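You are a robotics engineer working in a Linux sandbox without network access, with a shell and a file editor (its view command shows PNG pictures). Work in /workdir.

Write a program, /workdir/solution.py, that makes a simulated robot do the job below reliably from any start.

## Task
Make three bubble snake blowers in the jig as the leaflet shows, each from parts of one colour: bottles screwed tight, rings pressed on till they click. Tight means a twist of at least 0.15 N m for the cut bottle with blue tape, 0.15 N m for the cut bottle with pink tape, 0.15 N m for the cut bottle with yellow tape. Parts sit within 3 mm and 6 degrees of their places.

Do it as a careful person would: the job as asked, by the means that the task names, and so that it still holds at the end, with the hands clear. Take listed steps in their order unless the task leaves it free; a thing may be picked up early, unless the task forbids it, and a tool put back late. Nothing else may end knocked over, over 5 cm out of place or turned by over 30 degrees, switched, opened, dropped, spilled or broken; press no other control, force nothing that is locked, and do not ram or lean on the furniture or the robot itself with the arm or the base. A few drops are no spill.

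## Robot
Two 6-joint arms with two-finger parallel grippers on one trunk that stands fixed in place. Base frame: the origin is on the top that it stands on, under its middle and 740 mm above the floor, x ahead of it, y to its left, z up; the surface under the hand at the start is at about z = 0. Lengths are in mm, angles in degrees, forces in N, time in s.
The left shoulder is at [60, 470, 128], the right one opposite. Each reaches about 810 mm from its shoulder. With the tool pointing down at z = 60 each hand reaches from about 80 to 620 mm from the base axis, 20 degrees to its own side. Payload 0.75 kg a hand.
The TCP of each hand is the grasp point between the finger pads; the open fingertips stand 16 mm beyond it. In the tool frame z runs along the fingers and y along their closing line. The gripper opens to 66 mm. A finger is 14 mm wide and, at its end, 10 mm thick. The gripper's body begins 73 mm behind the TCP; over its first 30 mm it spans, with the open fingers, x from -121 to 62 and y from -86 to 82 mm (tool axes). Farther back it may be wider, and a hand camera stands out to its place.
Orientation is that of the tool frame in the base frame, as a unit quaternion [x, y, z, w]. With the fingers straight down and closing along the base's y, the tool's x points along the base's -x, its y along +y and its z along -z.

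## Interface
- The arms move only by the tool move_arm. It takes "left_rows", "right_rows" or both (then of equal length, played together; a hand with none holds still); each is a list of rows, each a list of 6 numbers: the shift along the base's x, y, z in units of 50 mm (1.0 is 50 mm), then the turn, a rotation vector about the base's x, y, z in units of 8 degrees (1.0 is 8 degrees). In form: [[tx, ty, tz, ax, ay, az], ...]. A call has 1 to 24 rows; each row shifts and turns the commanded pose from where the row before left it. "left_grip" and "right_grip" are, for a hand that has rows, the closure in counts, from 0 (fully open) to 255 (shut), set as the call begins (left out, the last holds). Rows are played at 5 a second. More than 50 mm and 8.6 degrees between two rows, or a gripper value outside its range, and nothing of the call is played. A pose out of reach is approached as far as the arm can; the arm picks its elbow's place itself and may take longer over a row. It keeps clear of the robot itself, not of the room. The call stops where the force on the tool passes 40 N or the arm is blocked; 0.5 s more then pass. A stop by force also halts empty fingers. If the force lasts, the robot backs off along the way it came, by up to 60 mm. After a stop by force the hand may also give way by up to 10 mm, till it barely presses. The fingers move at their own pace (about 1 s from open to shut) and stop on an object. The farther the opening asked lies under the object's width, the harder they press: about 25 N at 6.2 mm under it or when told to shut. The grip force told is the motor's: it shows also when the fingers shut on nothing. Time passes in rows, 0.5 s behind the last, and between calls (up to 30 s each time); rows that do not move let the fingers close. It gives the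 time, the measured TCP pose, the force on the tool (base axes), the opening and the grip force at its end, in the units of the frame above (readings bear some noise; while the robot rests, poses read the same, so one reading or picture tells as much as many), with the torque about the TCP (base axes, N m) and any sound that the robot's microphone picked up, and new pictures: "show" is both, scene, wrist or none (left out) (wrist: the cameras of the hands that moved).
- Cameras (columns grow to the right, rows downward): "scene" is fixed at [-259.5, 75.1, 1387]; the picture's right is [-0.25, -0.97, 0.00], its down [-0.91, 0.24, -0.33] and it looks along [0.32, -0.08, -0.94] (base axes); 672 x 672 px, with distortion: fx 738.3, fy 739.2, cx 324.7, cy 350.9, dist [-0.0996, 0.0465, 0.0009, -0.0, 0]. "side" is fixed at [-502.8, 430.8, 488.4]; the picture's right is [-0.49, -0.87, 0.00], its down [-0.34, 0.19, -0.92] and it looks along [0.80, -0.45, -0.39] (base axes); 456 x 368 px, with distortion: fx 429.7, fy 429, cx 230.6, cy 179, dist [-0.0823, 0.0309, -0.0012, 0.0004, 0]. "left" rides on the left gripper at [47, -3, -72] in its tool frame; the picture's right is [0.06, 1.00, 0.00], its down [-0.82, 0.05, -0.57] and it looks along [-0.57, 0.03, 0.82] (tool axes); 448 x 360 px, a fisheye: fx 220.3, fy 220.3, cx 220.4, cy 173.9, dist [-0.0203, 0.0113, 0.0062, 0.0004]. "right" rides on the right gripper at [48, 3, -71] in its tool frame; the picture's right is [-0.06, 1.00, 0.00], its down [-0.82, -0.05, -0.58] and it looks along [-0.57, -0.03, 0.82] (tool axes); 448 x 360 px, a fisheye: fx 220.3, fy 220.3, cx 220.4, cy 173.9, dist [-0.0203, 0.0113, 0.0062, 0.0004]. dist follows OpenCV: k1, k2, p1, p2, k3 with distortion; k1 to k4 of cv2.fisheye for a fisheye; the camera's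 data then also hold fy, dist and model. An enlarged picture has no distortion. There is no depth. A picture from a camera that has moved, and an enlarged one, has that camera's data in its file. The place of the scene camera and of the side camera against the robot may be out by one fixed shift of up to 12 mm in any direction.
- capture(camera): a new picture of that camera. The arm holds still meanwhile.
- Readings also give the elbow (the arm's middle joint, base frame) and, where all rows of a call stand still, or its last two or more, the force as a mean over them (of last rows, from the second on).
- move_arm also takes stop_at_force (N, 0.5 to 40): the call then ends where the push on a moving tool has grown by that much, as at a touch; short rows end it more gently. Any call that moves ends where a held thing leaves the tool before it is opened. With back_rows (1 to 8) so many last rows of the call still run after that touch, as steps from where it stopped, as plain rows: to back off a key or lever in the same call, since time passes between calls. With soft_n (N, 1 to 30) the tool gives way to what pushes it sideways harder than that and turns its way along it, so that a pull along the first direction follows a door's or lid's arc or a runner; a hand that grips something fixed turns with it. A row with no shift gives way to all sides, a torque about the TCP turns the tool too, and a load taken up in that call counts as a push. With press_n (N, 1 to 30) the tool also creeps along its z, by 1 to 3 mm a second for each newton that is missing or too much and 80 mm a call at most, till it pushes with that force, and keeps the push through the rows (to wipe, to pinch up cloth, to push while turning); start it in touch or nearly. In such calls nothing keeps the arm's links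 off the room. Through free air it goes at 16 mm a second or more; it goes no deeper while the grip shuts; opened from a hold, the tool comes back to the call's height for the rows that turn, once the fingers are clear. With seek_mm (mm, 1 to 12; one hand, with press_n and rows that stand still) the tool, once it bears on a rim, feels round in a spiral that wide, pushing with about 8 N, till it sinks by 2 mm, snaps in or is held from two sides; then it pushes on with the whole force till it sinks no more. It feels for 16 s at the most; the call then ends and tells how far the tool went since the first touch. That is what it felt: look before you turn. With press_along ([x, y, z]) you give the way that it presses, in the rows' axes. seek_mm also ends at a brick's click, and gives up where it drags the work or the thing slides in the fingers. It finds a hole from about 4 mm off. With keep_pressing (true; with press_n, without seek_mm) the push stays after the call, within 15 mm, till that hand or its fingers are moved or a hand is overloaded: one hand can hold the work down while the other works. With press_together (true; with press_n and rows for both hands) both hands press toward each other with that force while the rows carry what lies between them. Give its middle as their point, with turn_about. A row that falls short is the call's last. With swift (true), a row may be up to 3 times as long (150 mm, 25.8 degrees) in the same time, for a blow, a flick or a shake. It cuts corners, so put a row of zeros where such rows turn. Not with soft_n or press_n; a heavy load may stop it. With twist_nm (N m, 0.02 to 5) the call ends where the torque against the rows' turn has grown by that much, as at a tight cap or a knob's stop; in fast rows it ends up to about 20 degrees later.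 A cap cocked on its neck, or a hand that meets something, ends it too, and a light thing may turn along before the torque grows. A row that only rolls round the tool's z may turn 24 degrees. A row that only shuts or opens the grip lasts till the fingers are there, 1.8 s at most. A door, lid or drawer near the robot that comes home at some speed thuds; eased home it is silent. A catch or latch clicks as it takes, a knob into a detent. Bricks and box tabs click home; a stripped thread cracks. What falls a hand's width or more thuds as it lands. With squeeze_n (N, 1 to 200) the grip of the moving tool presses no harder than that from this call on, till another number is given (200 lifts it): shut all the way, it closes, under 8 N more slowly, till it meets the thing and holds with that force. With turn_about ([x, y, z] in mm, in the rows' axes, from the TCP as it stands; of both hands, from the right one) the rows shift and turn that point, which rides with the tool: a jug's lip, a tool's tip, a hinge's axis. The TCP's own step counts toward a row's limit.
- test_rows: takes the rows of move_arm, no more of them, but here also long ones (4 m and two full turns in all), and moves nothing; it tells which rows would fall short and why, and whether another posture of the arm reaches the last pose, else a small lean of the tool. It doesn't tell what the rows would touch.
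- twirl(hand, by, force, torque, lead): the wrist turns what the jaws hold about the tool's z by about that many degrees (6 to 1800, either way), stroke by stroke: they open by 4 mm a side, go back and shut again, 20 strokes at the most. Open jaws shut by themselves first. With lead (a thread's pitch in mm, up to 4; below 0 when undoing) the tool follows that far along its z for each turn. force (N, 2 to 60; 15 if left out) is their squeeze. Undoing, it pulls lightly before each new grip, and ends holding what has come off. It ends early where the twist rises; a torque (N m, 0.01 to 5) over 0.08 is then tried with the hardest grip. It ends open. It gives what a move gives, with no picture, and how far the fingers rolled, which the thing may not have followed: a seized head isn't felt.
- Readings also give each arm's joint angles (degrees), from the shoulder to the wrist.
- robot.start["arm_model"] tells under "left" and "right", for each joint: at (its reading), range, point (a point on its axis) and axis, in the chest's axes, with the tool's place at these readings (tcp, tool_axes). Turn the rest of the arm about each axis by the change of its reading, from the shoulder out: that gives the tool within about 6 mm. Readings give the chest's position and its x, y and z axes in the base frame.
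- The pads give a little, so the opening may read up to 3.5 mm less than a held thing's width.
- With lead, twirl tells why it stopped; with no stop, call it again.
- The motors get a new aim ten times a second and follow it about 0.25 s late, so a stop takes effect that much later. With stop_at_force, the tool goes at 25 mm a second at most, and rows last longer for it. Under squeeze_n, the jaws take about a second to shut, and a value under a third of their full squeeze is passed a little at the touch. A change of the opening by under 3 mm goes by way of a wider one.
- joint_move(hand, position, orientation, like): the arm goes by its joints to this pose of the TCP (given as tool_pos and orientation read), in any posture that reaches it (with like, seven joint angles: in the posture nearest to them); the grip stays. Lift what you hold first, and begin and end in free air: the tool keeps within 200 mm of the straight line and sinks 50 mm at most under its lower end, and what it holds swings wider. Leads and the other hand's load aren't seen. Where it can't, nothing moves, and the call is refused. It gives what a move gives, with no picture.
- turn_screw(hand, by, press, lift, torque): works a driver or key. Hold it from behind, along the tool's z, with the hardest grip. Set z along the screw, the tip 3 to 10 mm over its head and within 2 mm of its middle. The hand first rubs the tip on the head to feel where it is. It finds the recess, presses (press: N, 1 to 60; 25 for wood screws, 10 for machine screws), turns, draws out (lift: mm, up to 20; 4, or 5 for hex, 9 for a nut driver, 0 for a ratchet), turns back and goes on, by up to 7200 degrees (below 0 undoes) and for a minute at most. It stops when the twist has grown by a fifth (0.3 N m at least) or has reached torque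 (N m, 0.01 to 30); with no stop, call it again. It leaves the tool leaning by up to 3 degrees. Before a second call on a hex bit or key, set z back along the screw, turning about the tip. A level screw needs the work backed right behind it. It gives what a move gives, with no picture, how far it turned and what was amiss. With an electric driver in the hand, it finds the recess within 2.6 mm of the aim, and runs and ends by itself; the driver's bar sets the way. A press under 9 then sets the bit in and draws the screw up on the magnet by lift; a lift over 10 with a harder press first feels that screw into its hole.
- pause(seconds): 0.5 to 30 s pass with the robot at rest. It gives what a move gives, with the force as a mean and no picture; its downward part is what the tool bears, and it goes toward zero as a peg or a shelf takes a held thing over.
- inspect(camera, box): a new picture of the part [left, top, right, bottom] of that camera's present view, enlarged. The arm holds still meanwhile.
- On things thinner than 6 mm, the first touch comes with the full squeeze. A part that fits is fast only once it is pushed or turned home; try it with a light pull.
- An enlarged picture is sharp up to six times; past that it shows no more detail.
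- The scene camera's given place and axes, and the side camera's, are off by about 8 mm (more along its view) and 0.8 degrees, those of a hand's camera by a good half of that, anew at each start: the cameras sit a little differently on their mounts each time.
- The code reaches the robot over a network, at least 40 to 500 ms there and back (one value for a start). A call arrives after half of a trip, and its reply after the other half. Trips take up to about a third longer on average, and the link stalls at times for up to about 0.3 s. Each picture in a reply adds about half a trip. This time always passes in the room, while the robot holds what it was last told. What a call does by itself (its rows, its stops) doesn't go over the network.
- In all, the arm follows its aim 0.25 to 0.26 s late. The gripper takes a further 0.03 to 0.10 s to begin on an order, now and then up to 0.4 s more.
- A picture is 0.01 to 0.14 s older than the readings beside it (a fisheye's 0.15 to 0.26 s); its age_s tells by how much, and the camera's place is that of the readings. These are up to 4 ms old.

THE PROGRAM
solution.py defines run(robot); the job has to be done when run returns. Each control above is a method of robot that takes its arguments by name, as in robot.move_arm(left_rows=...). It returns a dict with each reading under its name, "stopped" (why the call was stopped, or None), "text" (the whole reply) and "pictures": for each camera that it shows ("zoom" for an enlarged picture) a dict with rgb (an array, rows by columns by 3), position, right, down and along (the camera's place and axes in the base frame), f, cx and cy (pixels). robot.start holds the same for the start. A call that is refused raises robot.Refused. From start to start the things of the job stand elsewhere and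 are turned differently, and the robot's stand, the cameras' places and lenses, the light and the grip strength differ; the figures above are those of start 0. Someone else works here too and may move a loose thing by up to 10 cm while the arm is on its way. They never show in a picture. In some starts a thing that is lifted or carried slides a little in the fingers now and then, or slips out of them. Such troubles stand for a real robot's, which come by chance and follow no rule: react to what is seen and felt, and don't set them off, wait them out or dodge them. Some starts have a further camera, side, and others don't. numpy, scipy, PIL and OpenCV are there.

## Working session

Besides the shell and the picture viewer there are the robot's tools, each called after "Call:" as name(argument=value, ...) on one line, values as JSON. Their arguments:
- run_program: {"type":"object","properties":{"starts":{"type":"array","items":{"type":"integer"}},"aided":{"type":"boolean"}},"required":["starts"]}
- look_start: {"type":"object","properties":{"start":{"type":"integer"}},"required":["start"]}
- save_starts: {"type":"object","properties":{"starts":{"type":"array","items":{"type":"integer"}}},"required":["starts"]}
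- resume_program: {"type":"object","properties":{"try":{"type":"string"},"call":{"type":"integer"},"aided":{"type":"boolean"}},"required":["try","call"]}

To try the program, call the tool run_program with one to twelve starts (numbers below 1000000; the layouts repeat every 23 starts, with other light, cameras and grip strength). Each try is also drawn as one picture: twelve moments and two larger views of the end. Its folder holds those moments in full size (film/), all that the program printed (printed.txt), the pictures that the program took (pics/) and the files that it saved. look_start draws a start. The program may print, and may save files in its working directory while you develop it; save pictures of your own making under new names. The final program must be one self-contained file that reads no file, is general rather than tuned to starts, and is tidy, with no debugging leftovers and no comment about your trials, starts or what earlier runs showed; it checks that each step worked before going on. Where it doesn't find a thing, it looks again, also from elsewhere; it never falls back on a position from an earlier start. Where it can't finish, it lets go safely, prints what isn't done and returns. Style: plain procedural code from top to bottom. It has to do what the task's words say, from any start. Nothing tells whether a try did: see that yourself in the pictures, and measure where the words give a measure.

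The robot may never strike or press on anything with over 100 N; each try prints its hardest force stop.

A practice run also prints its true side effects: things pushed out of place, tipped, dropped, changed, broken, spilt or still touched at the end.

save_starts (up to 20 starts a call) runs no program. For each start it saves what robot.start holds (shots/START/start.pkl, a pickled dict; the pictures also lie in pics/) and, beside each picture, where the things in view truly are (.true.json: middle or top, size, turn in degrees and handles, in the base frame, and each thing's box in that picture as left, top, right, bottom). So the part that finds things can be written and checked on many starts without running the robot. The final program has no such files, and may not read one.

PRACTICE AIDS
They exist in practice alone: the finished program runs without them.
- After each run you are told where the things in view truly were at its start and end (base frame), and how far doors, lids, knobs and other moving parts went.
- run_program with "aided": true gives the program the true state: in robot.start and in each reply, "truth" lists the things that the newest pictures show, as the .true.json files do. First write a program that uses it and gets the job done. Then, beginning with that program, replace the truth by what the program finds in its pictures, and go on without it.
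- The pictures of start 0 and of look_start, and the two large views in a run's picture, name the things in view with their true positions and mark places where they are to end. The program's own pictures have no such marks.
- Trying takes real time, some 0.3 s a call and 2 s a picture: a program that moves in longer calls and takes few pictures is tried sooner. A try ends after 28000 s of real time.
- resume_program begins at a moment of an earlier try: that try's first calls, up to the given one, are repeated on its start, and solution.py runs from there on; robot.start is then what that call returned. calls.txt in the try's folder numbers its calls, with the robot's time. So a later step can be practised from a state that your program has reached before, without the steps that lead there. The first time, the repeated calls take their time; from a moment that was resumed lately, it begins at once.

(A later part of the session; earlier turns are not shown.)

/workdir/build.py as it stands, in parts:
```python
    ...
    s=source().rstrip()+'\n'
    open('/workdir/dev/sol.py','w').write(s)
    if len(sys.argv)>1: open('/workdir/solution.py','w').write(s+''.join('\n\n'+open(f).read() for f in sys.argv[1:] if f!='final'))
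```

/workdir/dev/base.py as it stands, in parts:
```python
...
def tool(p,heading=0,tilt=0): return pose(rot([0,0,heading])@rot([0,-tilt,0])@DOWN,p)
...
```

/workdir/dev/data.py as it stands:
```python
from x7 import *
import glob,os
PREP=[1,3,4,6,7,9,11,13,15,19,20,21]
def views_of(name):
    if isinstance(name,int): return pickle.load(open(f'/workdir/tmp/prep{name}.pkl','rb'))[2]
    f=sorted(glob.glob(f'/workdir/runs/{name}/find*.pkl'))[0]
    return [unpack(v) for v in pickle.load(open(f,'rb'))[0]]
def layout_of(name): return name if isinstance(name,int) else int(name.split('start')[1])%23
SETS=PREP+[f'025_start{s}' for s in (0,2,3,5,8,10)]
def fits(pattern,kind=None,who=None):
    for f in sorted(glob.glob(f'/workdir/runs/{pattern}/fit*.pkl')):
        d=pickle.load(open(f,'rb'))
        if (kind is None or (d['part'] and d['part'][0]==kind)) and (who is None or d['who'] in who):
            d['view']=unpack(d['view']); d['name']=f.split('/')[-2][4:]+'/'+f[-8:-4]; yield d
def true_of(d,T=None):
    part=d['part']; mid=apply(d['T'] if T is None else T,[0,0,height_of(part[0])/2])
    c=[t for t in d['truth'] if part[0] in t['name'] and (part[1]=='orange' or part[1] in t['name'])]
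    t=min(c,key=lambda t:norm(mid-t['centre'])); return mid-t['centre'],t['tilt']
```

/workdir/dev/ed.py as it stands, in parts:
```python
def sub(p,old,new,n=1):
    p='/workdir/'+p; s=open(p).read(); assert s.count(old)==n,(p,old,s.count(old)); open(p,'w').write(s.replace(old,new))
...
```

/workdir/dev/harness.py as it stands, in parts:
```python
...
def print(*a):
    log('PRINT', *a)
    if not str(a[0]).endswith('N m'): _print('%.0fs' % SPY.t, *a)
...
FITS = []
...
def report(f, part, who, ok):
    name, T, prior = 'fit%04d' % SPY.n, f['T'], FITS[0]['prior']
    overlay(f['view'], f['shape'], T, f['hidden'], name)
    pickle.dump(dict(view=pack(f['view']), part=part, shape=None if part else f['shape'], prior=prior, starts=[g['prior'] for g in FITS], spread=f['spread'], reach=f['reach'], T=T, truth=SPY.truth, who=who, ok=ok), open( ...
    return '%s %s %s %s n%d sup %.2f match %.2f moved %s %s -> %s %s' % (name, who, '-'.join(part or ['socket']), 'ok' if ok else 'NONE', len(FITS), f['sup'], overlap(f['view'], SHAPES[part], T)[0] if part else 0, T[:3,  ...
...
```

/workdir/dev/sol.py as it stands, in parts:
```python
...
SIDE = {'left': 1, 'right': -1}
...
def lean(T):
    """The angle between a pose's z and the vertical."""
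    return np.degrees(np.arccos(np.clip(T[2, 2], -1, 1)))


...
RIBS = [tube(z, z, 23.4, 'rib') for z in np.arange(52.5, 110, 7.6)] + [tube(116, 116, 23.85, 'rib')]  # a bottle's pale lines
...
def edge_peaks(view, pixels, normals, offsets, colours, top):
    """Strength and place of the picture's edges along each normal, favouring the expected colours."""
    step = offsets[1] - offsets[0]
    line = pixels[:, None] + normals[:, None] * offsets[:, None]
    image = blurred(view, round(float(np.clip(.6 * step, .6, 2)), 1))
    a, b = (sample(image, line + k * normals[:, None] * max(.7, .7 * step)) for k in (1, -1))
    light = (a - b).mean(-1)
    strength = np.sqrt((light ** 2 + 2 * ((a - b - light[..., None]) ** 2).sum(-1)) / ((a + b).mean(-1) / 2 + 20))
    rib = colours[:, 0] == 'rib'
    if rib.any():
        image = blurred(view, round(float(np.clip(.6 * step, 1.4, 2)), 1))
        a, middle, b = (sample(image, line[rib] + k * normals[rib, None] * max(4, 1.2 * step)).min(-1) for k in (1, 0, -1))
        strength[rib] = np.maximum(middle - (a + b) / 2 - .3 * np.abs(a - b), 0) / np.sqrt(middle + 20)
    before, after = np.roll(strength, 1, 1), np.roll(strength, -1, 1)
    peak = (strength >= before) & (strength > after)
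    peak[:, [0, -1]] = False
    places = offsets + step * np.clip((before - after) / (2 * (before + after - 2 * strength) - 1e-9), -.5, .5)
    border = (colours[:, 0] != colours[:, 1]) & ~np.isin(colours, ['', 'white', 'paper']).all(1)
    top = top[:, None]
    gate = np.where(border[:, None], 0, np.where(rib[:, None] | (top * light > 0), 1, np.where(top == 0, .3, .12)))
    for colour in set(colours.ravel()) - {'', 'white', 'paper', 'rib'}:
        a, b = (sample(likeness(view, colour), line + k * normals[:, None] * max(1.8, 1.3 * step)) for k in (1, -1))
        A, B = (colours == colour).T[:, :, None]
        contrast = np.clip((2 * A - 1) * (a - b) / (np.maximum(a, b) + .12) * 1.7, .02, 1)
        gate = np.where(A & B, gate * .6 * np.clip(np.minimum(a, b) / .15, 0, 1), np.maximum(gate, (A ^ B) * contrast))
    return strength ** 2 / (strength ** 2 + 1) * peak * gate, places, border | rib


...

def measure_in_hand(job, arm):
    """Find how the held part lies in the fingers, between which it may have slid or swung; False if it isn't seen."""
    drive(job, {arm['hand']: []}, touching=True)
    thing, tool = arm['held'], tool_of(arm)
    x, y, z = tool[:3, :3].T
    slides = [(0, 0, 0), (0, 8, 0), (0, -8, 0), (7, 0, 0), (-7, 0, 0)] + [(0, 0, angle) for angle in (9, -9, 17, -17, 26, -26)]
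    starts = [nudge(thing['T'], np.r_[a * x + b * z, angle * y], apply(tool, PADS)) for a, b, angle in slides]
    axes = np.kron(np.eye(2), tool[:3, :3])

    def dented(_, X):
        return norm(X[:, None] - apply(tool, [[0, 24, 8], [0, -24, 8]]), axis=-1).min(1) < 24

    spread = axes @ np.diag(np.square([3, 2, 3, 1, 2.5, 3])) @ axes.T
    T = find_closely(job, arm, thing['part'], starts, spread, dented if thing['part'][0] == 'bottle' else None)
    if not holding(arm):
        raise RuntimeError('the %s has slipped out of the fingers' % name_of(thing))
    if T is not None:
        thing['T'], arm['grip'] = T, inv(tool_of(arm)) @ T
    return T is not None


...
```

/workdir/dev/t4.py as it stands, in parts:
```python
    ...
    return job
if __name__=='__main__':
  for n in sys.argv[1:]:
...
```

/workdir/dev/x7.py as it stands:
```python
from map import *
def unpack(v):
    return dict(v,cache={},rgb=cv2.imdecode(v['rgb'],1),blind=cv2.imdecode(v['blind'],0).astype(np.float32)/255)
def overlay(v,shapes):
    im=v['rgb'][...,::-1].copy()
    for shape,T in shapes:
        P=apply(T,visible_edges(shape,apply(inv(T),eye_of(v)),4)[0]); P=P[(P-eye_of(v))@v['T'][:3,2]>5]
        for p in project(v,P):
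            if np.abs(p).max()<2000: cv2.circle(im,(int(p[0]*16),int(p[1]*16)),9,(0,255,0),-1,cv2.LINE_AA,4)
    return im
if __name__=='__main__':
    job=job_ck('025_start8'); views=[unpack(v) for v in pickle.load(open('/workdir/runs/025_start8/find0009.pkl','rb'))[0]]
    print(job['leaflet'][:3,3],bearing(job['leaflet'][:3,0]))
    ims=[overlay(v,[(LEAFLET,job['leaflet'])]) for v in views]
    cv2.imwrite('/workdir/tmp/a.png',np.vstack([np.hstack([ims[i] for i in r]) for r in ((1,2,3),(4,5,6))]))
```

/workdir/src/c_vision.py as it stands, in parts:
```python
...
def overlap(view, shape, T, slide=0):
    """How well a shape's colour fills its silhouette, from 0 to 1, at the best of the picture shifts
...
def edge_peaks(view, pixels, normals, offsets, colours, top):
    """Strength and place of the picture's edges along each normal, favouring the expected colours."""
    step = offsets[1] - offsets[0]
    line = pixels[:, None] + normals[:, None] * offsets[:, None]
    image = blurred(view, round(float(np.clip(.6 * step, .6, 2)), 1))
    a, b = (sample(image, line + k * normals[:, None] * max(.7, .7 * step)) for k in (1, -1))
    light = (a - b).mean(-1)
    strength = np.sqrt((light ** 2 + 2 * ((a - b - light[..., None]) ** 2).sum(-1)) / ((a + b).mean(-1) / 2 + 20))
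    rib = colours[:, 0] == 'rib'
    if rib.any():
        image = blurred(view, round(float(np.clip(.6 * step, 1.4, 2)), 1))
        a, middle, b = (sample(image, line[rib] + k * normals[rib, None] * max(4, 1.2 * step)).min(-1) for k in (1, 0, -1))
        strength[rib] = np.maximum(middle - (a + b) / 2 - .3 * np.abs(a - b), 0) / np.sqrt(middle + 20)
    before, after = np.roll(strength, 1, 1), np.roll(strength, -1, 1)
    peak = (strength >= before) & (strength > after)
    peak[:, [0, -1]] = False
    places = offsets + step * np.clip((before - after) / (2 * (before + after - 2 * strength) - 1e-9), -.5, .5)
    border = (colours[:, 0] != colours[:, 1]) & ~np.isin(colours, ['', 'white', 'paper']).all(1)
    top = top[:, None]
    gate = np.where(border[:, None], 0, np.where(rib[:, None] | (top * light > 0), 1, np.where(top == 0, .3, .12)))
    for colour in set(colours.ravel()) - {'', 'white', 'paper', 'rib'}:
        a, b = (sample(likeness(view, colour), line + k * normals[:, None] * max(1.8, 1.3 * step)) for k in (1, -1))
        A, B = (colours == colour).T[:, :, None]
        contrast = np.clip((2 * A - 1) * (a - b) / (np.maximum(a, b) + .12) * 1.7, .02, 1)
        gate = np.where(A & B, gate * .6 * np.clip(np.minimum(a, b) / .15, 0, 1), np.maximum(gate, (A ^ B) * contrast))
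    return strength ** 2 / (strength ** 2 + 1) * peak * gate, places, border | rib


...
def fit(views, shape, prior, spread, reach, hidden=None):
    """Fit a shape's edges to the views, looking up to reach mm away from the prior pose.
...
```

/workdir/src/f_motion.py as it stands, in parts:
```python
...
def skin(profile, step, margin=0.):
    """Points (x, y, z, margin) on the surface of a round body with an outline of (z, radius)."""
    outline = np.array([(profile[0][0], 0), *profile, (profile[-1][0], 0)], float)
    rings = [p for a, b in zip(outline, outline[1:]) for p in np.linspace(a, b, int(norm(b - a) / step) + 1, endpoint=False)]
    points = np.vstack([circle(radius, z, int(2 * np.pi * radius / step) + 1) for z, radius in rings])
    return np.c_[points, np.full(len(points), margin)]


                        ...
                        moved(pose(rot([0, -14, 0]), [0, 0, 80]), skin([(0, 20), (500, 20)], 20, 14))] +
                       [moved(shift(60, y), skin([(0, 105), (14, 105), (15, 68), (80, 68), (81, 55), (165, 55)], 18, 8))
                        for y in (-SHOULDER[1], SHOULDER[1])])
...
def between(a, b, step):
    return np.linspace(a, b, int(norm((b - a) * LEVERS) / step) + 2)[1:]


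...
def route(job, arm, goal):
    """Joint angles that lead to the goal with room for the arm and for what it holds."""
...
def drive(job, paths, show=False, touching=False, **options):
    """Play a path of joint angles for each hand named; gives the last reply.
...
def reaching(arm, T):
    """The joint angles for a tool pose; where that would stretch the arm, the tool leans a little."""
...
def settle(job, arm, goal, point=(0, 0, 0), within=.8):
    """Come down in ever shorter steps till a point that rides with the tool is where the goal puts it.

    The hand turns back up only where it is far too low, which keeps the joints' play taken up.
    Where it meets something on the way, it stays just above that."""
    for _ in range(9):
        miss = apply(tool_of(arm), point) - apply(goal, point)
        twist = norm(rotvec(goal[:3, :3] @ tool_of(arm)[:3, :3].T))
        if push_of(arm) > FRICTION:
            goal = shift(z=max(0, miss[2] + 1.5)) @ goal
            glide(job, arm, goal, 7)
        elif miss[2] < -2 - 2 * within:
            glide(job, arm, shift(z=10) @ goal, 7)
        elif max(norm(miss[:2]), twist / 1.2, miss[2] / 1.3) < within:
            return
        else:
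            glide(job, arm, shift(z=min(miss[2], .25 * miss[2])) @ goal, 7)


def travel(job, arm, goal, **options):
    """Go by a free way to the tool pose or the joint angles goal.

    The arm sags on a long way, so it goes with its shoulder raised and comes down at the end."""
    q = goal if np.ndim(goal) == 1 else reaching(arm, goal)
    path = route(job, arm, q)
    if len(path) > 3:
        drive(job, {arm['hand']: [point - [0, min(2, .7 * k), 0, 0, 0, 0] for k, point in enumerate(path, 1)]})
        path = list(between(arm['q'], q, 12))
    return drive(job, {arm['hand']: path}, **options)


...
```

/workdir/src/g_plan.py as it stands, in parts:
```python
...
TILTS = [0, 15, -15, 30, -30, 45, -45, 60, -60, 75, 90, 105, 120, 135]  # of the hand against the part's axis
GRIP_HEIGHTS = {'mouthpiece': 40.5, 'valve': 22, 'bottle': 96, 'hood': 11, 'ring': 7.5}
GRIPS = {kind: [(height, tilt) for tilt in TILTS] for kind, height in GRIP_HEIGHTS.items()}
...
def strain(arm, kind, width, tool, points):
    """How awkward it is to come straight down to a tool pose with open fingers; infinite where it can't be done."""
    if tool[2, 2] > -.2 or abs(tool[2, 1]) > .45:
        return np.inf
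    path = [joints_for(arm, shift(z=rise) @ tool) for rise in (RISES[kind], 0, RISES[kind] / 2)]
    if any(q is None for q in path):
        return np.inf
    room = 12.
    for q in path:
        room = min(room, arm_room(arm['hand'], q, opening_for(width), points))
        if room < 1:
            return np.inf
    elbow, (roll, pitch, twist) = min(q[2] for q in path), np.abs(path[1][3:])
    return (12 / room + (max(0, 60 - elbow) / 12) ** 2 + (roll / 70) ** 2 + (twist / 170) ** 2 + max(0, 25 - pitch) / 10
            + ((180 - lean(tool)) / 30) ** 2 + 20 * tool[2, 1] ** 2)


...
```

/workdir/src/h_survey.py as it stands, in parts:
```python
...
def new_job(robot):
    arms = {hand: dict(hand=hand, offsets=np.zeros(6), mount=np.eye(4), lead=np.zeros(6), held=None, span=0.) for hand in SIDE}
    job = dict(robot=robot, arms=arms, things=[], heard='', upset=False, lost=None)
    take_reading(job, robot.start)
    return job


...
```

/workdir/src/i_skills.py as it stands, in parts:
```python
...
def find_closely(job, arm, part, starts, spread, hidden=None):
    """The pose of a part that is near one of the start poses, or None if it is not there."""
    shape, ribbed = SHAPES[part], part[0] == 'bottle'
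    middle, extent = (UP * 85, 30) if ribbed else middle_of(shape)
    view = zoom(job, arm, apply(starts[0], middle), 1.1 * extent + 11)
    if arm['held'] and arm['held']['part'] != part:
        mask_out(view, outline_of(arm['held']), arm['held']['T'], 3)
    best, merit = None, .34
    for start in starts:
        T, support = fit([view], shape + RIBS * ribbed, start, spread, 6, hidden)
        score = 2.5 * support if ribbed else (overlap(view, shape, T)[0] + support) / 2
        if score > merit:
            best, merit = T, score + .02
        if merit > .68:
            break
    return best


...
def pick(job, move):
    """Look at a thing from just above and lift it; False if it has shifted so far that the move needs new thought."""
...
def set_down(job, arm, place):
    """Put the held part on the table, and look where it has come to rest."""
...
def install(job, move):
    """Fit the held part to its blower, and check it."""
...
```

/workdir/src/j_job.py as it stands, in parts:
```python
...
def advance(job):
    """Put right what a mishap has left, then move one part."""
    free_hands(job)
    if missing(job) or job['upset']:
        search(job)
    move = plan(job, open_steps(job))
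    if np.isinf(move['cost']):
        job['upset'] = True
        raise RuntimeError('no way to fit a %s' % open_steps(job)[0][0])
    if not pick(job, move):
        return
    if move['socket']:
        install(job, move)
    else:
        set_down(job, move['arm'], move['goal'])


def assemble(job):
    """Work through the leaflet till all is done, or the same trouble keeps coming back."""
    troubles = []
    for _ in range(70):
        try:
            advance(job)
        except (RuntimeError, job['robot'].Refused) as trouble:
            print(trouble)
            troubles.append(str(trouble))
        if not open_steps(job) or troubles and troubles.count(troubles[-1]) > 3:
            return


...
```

```bash
cd /workdir/dev && cat > t11.py <<'E'
from data import *
import sol,inspect
# in-hand fits re-run with patched source: lean error statistics
def variant(*pairs):
    src=open('/workdir/dev/sol.py').read()
    for a,b in pairs: assert a in src,a; src=src.replace(a,b)
    g={}; exec(src,g); return g
def closely(g,d):
    v=dict(d['view'],cache={}); shape=g['SHAPES'][d['part']]; best,merit=None,.34
    starts=d['starts']
    for s in starts[:9]:
        T,sup=g['fit']([v],shape,s,d['spread'],6); sc=(g['overlap'](v,shape,T)[0]+sup)/2
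        if sc>merit: best,merit=T,sc+.02
        if s is starts[0]: first=T
        if merit>.68: break
    return first,best,merit
if __name__=='__main__':
  old="np.maximum(gate, (A ^ B) * contrast))"
  V={'base':[]}
  for w in (.25,.5): V['w%.2f'%w]=[(old,"np.maximum(gate, (A ^ B) * np.maximum(contrast, %f * np.clip(np.minimum(a, b) / .15 - .5, 0, 1))))"%w)]
  D=list(fits(sys.argv[1],sys.argv[2],('measure_in_hand',)))
  for name,p in V.items():
    g=variant(*p); R=[]
    for d in D:
        f,b,m=closely(g,d); t=true_of(d)[1]; R.append((abs(lean(f)-t),abs(lean(b)-t) if b is not None else 20,m))
    R=np.array(R); print(sys.argv[2],name,len(R),'first',R[:,0].mean().round(2),np.percentile(R[:,0],[50,90,100]),'best',R[:,1].mean().round(2),np.percentile(R[:,1],[50,90,100]),'merit',R[:,2].mean().round(2),flush=True)
E
export OMP_NUM_THREADS=1; python3 t11.py '02[67]*' ring & python3 t11.py '02[67]*' hood; wait
```

```text
hood base 51 first 1.48 [1.2 3.3 4.4] best 1.48 [1.2 3.3 4.4] merit 0.73
hood w0.25 51 first 1.47 [1.1 2.6 4.3] best 1.47 [1.1 2.6 4.3] merit 0.73
hood w0.50 51 first 1.77 [1.7 4.  4.4] best 1.77 [1.7 4.  4.4] merit 0.73
ring base 39 first 3.64 [ 1.7  9.  16. ] best 1.58 [1.3 2.6 7.8] merit 0.56
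ring w0.25 39 first 3.28 [ 1.5  8.8 16.5] best 1.13 [ 0.7  2.  11.6] merit 0.59
ring w0.50 39 first 2.22 [ 0.8  8.3 16.5] best 0.92 [0.6 2.  3.4] merit 0.6
```

```bash
cd /workdir/dev && cat > t12.py <<'E'
from t11 import *
old="np.maximum(gate, (A ^ B) * contrast))"
g=variant((old,"np.maximum(gate, (A ^ B) * np.maximum(contrast, .5*colour.startswith('glossy') * np.clip(np.minimum(a, b) / .15 - .5, 0, 1))))"))
D=list(fits(sys.argv[1],sys.argv[2],sys.argv[3].split(',')))
for reach in (2,3,4,6):
    R=[]
    for d in D:
        v=dict(d['view'],cache={}); shape=g['SHAPES'][d['part']]
        T,sup=g['fit']([v],shape,d['prior'],d['spread'],reach); R.append((abs(lean(T)-true_of(d)[1]),sup,g['overlap'](v,shape,T)[0]))
    R=np.array(R); print(sys.argv[2],reach,len(R),np.percentile(R[:,0],[50,75,90,100]),(R[:,0]>4).sum(),R[:,1:].mean(0).round(3).tolist(),flush=True)
E
export OMP_NUM_THREADS=1; python3 t12.py '02[67]*' ring measure_in_hand & python3 t12.py '02[67]*' hood measure_in_hand; wait
```

```text
hood 2 51 [1.2 2.3 3.3 4.3] 4 [0.449, 0.961]
ring 2 39 [ 0.7  1.6  2.5 18.6] 3 [0.413, 0.717]
hood 3 51 [1.2 2.4 3.3 4.3] 4 [0.448, 0.96]
ring 3 39 [ 0.7  1.5  2.5 18.1] 3 [0.414, 0.718]
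hood 4 51 [1.1 2.3 3.2 4.3] 4 [0.448, 0.96]
ring 4 39 [ 0.8  1.9  8.7 19.8] 6 [0.402, 0.717]
hood 6 51 [1.2 1.9 3.3 4.4] 4 [0.451, 0.96]
ring 6 39 [ 0.8  1.9  8.3 16.5] 5 [0.403, 0.724]
```

```bash
cd /workdir && cat > /tmp/e3.py <<'E'
import sys; sys.path.insert(0,'/workdir/dev')
from ed import *
F='src/f_motion.py'
sub(F,"skin([(0, 105), (14, 105), (15, 68), (80, 68), (81, 55), (165, 55)], 18, 8))","skin([(0, 102), (79, 102), (80, 55), (165, 55)], 14, 8))")
sub(F,"miss[2] < -2 - 2 * within","miss[2] < -max(3, 2.5 * within)")
sub(F,'''    The arm sags on a long way, so it goes with its shoulder raised and comes down at the end."""
    q = goal if np.ndim(goal) == 1 else reaching(arm, goal)
    path = route(job, arm, q)
    if len(path) > 3:
        drive(job, {arm['hand']: [point - [0, min(2, .7 * k), 0, 0, 0, 0] for k, point in enumerate(path, 1)]})
        path = list(between(arm['q'], q, 12))
    return drive(job, {arm['hand']: path}, **options)
''','''    The arm sags on its way, so it goes with its shoulder raised and comes down most of that at the end."""
    q = goal if np.ndim(goal) == 1 else reaching(arm, goal)
    path, shoulder = route(job, arm, q), np.eye(6)[1]
    if len(path) > 3:
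        drive(job, {arm['hand']: [point - min(2, .7 * k) * shoulder for k, point in enumerate(path, 1)]})
        path = between(arm['q'], q, 12)
    return drive(job, {arm['hand']: [point - .4 * shoulder for point in path]}, **options)
''')
G='src/g_plan.py'
sub(G,"'mouthpiece': 40.5,","'mouthpiece': 41,")
sub(G,'''    return (12 / room +''','''    failures = sum(norm(T[:3, 3] - tool[:3, 3]) < 20 and np.sum(T[:3, :3] * tool[:3, :3]) > 2.85 for T in arm['failed'])
    return (12 / room +''')
sub(G,"+ 20 * tool[2, 1] ** 2)","+ 20 * tool[2, 1] ** 2 + 4 * failures)")
H='src/h_survey.py'
sub(H,"lead=np.zeros(6), held=None, span=0.) for hand in SIDE}","lead=np.zeros(6), held=None, span=0., failed=[])\n            for hand in SIDE}")
J='src/j_job.py'
between(J,"    if not pick(job, move):","def assemble",'''    poses = [T @ move['grasp'] for T in (move['thing']['T'], move['goal'])]
    try:
        if not pick(job, move):
            return
        if move['socket']:
            install(job, move)
        else:
            set_down(job, move['arm'], move['goal'])
    except RuntimeError:
        move['arm']['failed'] += poses
        raise


''')
C='src/c_vision.py'
sub(C,'''        contrast = np.clip((2 * A - 1) * (a - b) / (np.maximum(a, b) + .12) * 1.7, .02, 1)
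''','''        least = .5 * np.clip(np.minimum(a, b) / .15 - .5, .04, 1) if colour.startswith('glossy') else .02
        contrast = np.clip((2 * A - 1) * (a - b) / (np.maximum(a, b) + .12) * 1.7, least, 1)
''')
I='src/i_skills.py'
sub(I,'''        T, support = fit([view], shape + RIBS * ribbed, start, spread, 6, hidden)
        score = 2.5 * support if ribbed else (overlap(view, shape, T)[0] + support) / 2
        if score > merit:
            best, merit = T, score + .02
''','''        for reach in (6, 3):
            T, support = fit([view], shape + RIBS * ribbed, start, spread, reach, hidden)
            score = 2.5 * support if ribbed else (overlap(view, shape, T)[0] + support) / 2
            if score > merit:
                best, merit = T, score + .02
''')
sub('dev/harness.py',"starts=[g['prior'] for g in FITS]","starts=[g['prior'] for g in FITS if g['reach'] > 3]")
E
python3 /tmp/e3.py && python3 build.py dev/harness.py && grep -n "def job_of" -A12 dev/x*.py | head -40; grep -n "def job_ck" -A5 dev/x*.py
```

```text
(no output)
```

```bash
cd /workdir && grep -h "PRINT" runs/02[5-7]*/log.txt | grep -v "turned by\|Not done\|All three" | sed -E 's/(blue|pink|yellow|orange) //' | sort | uniq -c | sort -rn; grep -l "slipped out" runs/*/log.txt; grep -n "def job_of\|def job_ck" -A10 dev/*.py | head -40
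```

```text
     18 PRINT the bottle has slipped in the fingers
      8 PRINT the fingers did not get down round the mouthpiece
      8 PRINT no way to take a valve to its place
      8 PRINT no free way for the left arm
      6 PRINT the bottle is not to be seen in the jig
      6 PRINT no place to put the ring down
      5 PRINT the fingers did not close on the mouthpiece
      5 PRINT the bottle is not where it was
      4 PRINT the valve does not go home
      4 PRINT the mouthpiece does not go home
      3 PRINT the mouthpiece does not sit right
      2 PRINT out of reach of the right arm
      1 PRINT the valve is not where it was
      1 PRINT the valve does not sit right
      1 PRINT the mouthpiece is not where it was
      1 PRINT the bottle does not sit right
      1 PRINT stopped in row 8 (right hand): the force on the tool passed its limit at 41 N (the readings are from after the stop); the commanded pose is now the measured one
      1 PRINT stopped in row 5 (left hand): the held thing left the tool; the commanded pose is now the measured one
      1 PRINT stopped in row 1 (right hand): the force on the tool passed its limit at 42 N (the readings are from after the stop); the commanded pose is now the measured one
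      1 PRINT stopped in row 1 (right hand): the force on the tool passed its limit at 40 N (the readings are from after the stop); the commanded pose is now the measured one
dev/map.py:11:def job_of(s):
dev/map.py-12-    log,arms,views=pickle.load(open(f'/workdir/tmp/prep{s}.pkl','rb'))
dev/map.py-13-    J,B,L=pickle.load(open(f'/workdir/tmp/furn{s}.pkl','rb'))
dev/map.py-14-    things=[dict(t,socket=None,T=tidied(t['T'])) for t in pickle.load(open(f'/workdir/tmp/found{s}.pkl','rb'))]
dev/map.py-15-    job={'arms':arms,'things':things,'jig':J,'peg board':B,'leaflet':L}; job['furniture']=furniture_skin(job)
dev/map.py-16-    for h,a in arms.items(): a.update(q=home_of(h),held=None,width=66)
dev/map.py-17-    return job
dev/map.py-18-if __name__=='__main__':
dev/map.py-19-    for s in sys.argv[1:]: draw(job_of(int(s)),f'/workdir/tmp/m{s}.png')
dev/map.py:20:def job_ck(run):
dev/map.py-21-    import glob
dev/map.py-22-    f=min(glob.glob(f'/workdir/runs/{run}/ck_*.pkl'),key=lambda f:int(f.split('_')[-1][:-4]))
dev/map.py-23-    job=pickle.load(open(f,'rb'))[0]
dev/map.py-24-    for h,a in job['arms'].items(): a.update(q=home_of(h),held=None,width=66)
dev/map.py-25-    return job
```

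```bash
cd /workdir && sed -i "s/a.update(q=home_of(h),held=None,width=66)/a.update(q=home_of(h),held=None,width=66,failed=[])/" dev/map.py && cd dev && export OMP_NUM_THREADS=1 && (timeout 550 python3 t4.py 3 027_start26 4 > /tmp/a.txt 2>&1 & timeout 550 python3 t4.py 027_start36 1 027_start38 > /tmp/b.txt 2>&1; wait; cat /tmp/a.txt /tmp/b.txt)
```

```text
3 63s mbL:7 myR:9 mpL:10(rest l0>0 t15/15) mpR:5 voL:2 voR:3 voL:3 bbL:12(rest l90>0 t30/60) bbL:2 bpL:7(rest l0>0 t15/15) bpR:2 byL:12(rest l90>0 t45/45) byR:2 hpR:2 hyR:2 hbR:5 ryR:3 rpR:3 rbR:6
027_start26 58s mpL:6 mbL:6 myR:9 voL:2 voR:3 voL:3 bbL:12(rest l88>0 t28/60) bbL:2 bpL:7(rest l0>0 t15/15) bpR:2 byL:13(rest l91>0 t46/45) byR:2 hpR:2 hyR:2 hbR:5 ryR:3 rpR:3 rbR:7
4 39s mbL:6 mpR:6 myL:6 voL:2 voL:2 voL:5 bbL:2 bpL:6 byL:6(rest l0>0 t0/0) byR:2 hyR:2 hpR:3 hbL:5 ryR:3 rbL:3 rpR:4
added ('bottle', 'blue') 0
027_start36 73s mbL:5 mpL:6 myL:11(rest l0>0 t15/15) myR:6 voR:2 voL:2 voR:3 bbR:6 bpL:18(rest l89>90 t31/30) bpL:11(rest l90>0 t45/45) bpR:2 byL:6(rest l0>0 t0/0) byR:2 hyR:2 hpR:2 hbR:3 rpR:3 ryR:3 rbR:4
added ('hood', 'blue') 0
1 64s mbR:5 mpL:6 myR:6 voL:2 voR:3 voL:5 bbR:13(rest l72>0 t43/30) bbL:5 bpL:6(rest l0>0 t0/0) bpR:2 byL:6(rest l0>0 t0/0) byR:2 hyR:2 hpR:3 hbR:4 ryR:3 rpR:3 rbR:4
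027_start38 35s mbL:6 myL:6 bbL:10(rest l0>0 t0/0) mpL:6 voL:2 voL:2 voL:4 bbL:2 bpL:6 byL:16(rest l92>0 t18/75) byR:2 hyR:2 hpR:3 hbR:6 ryR:3 rpR:4 rbR:9
```

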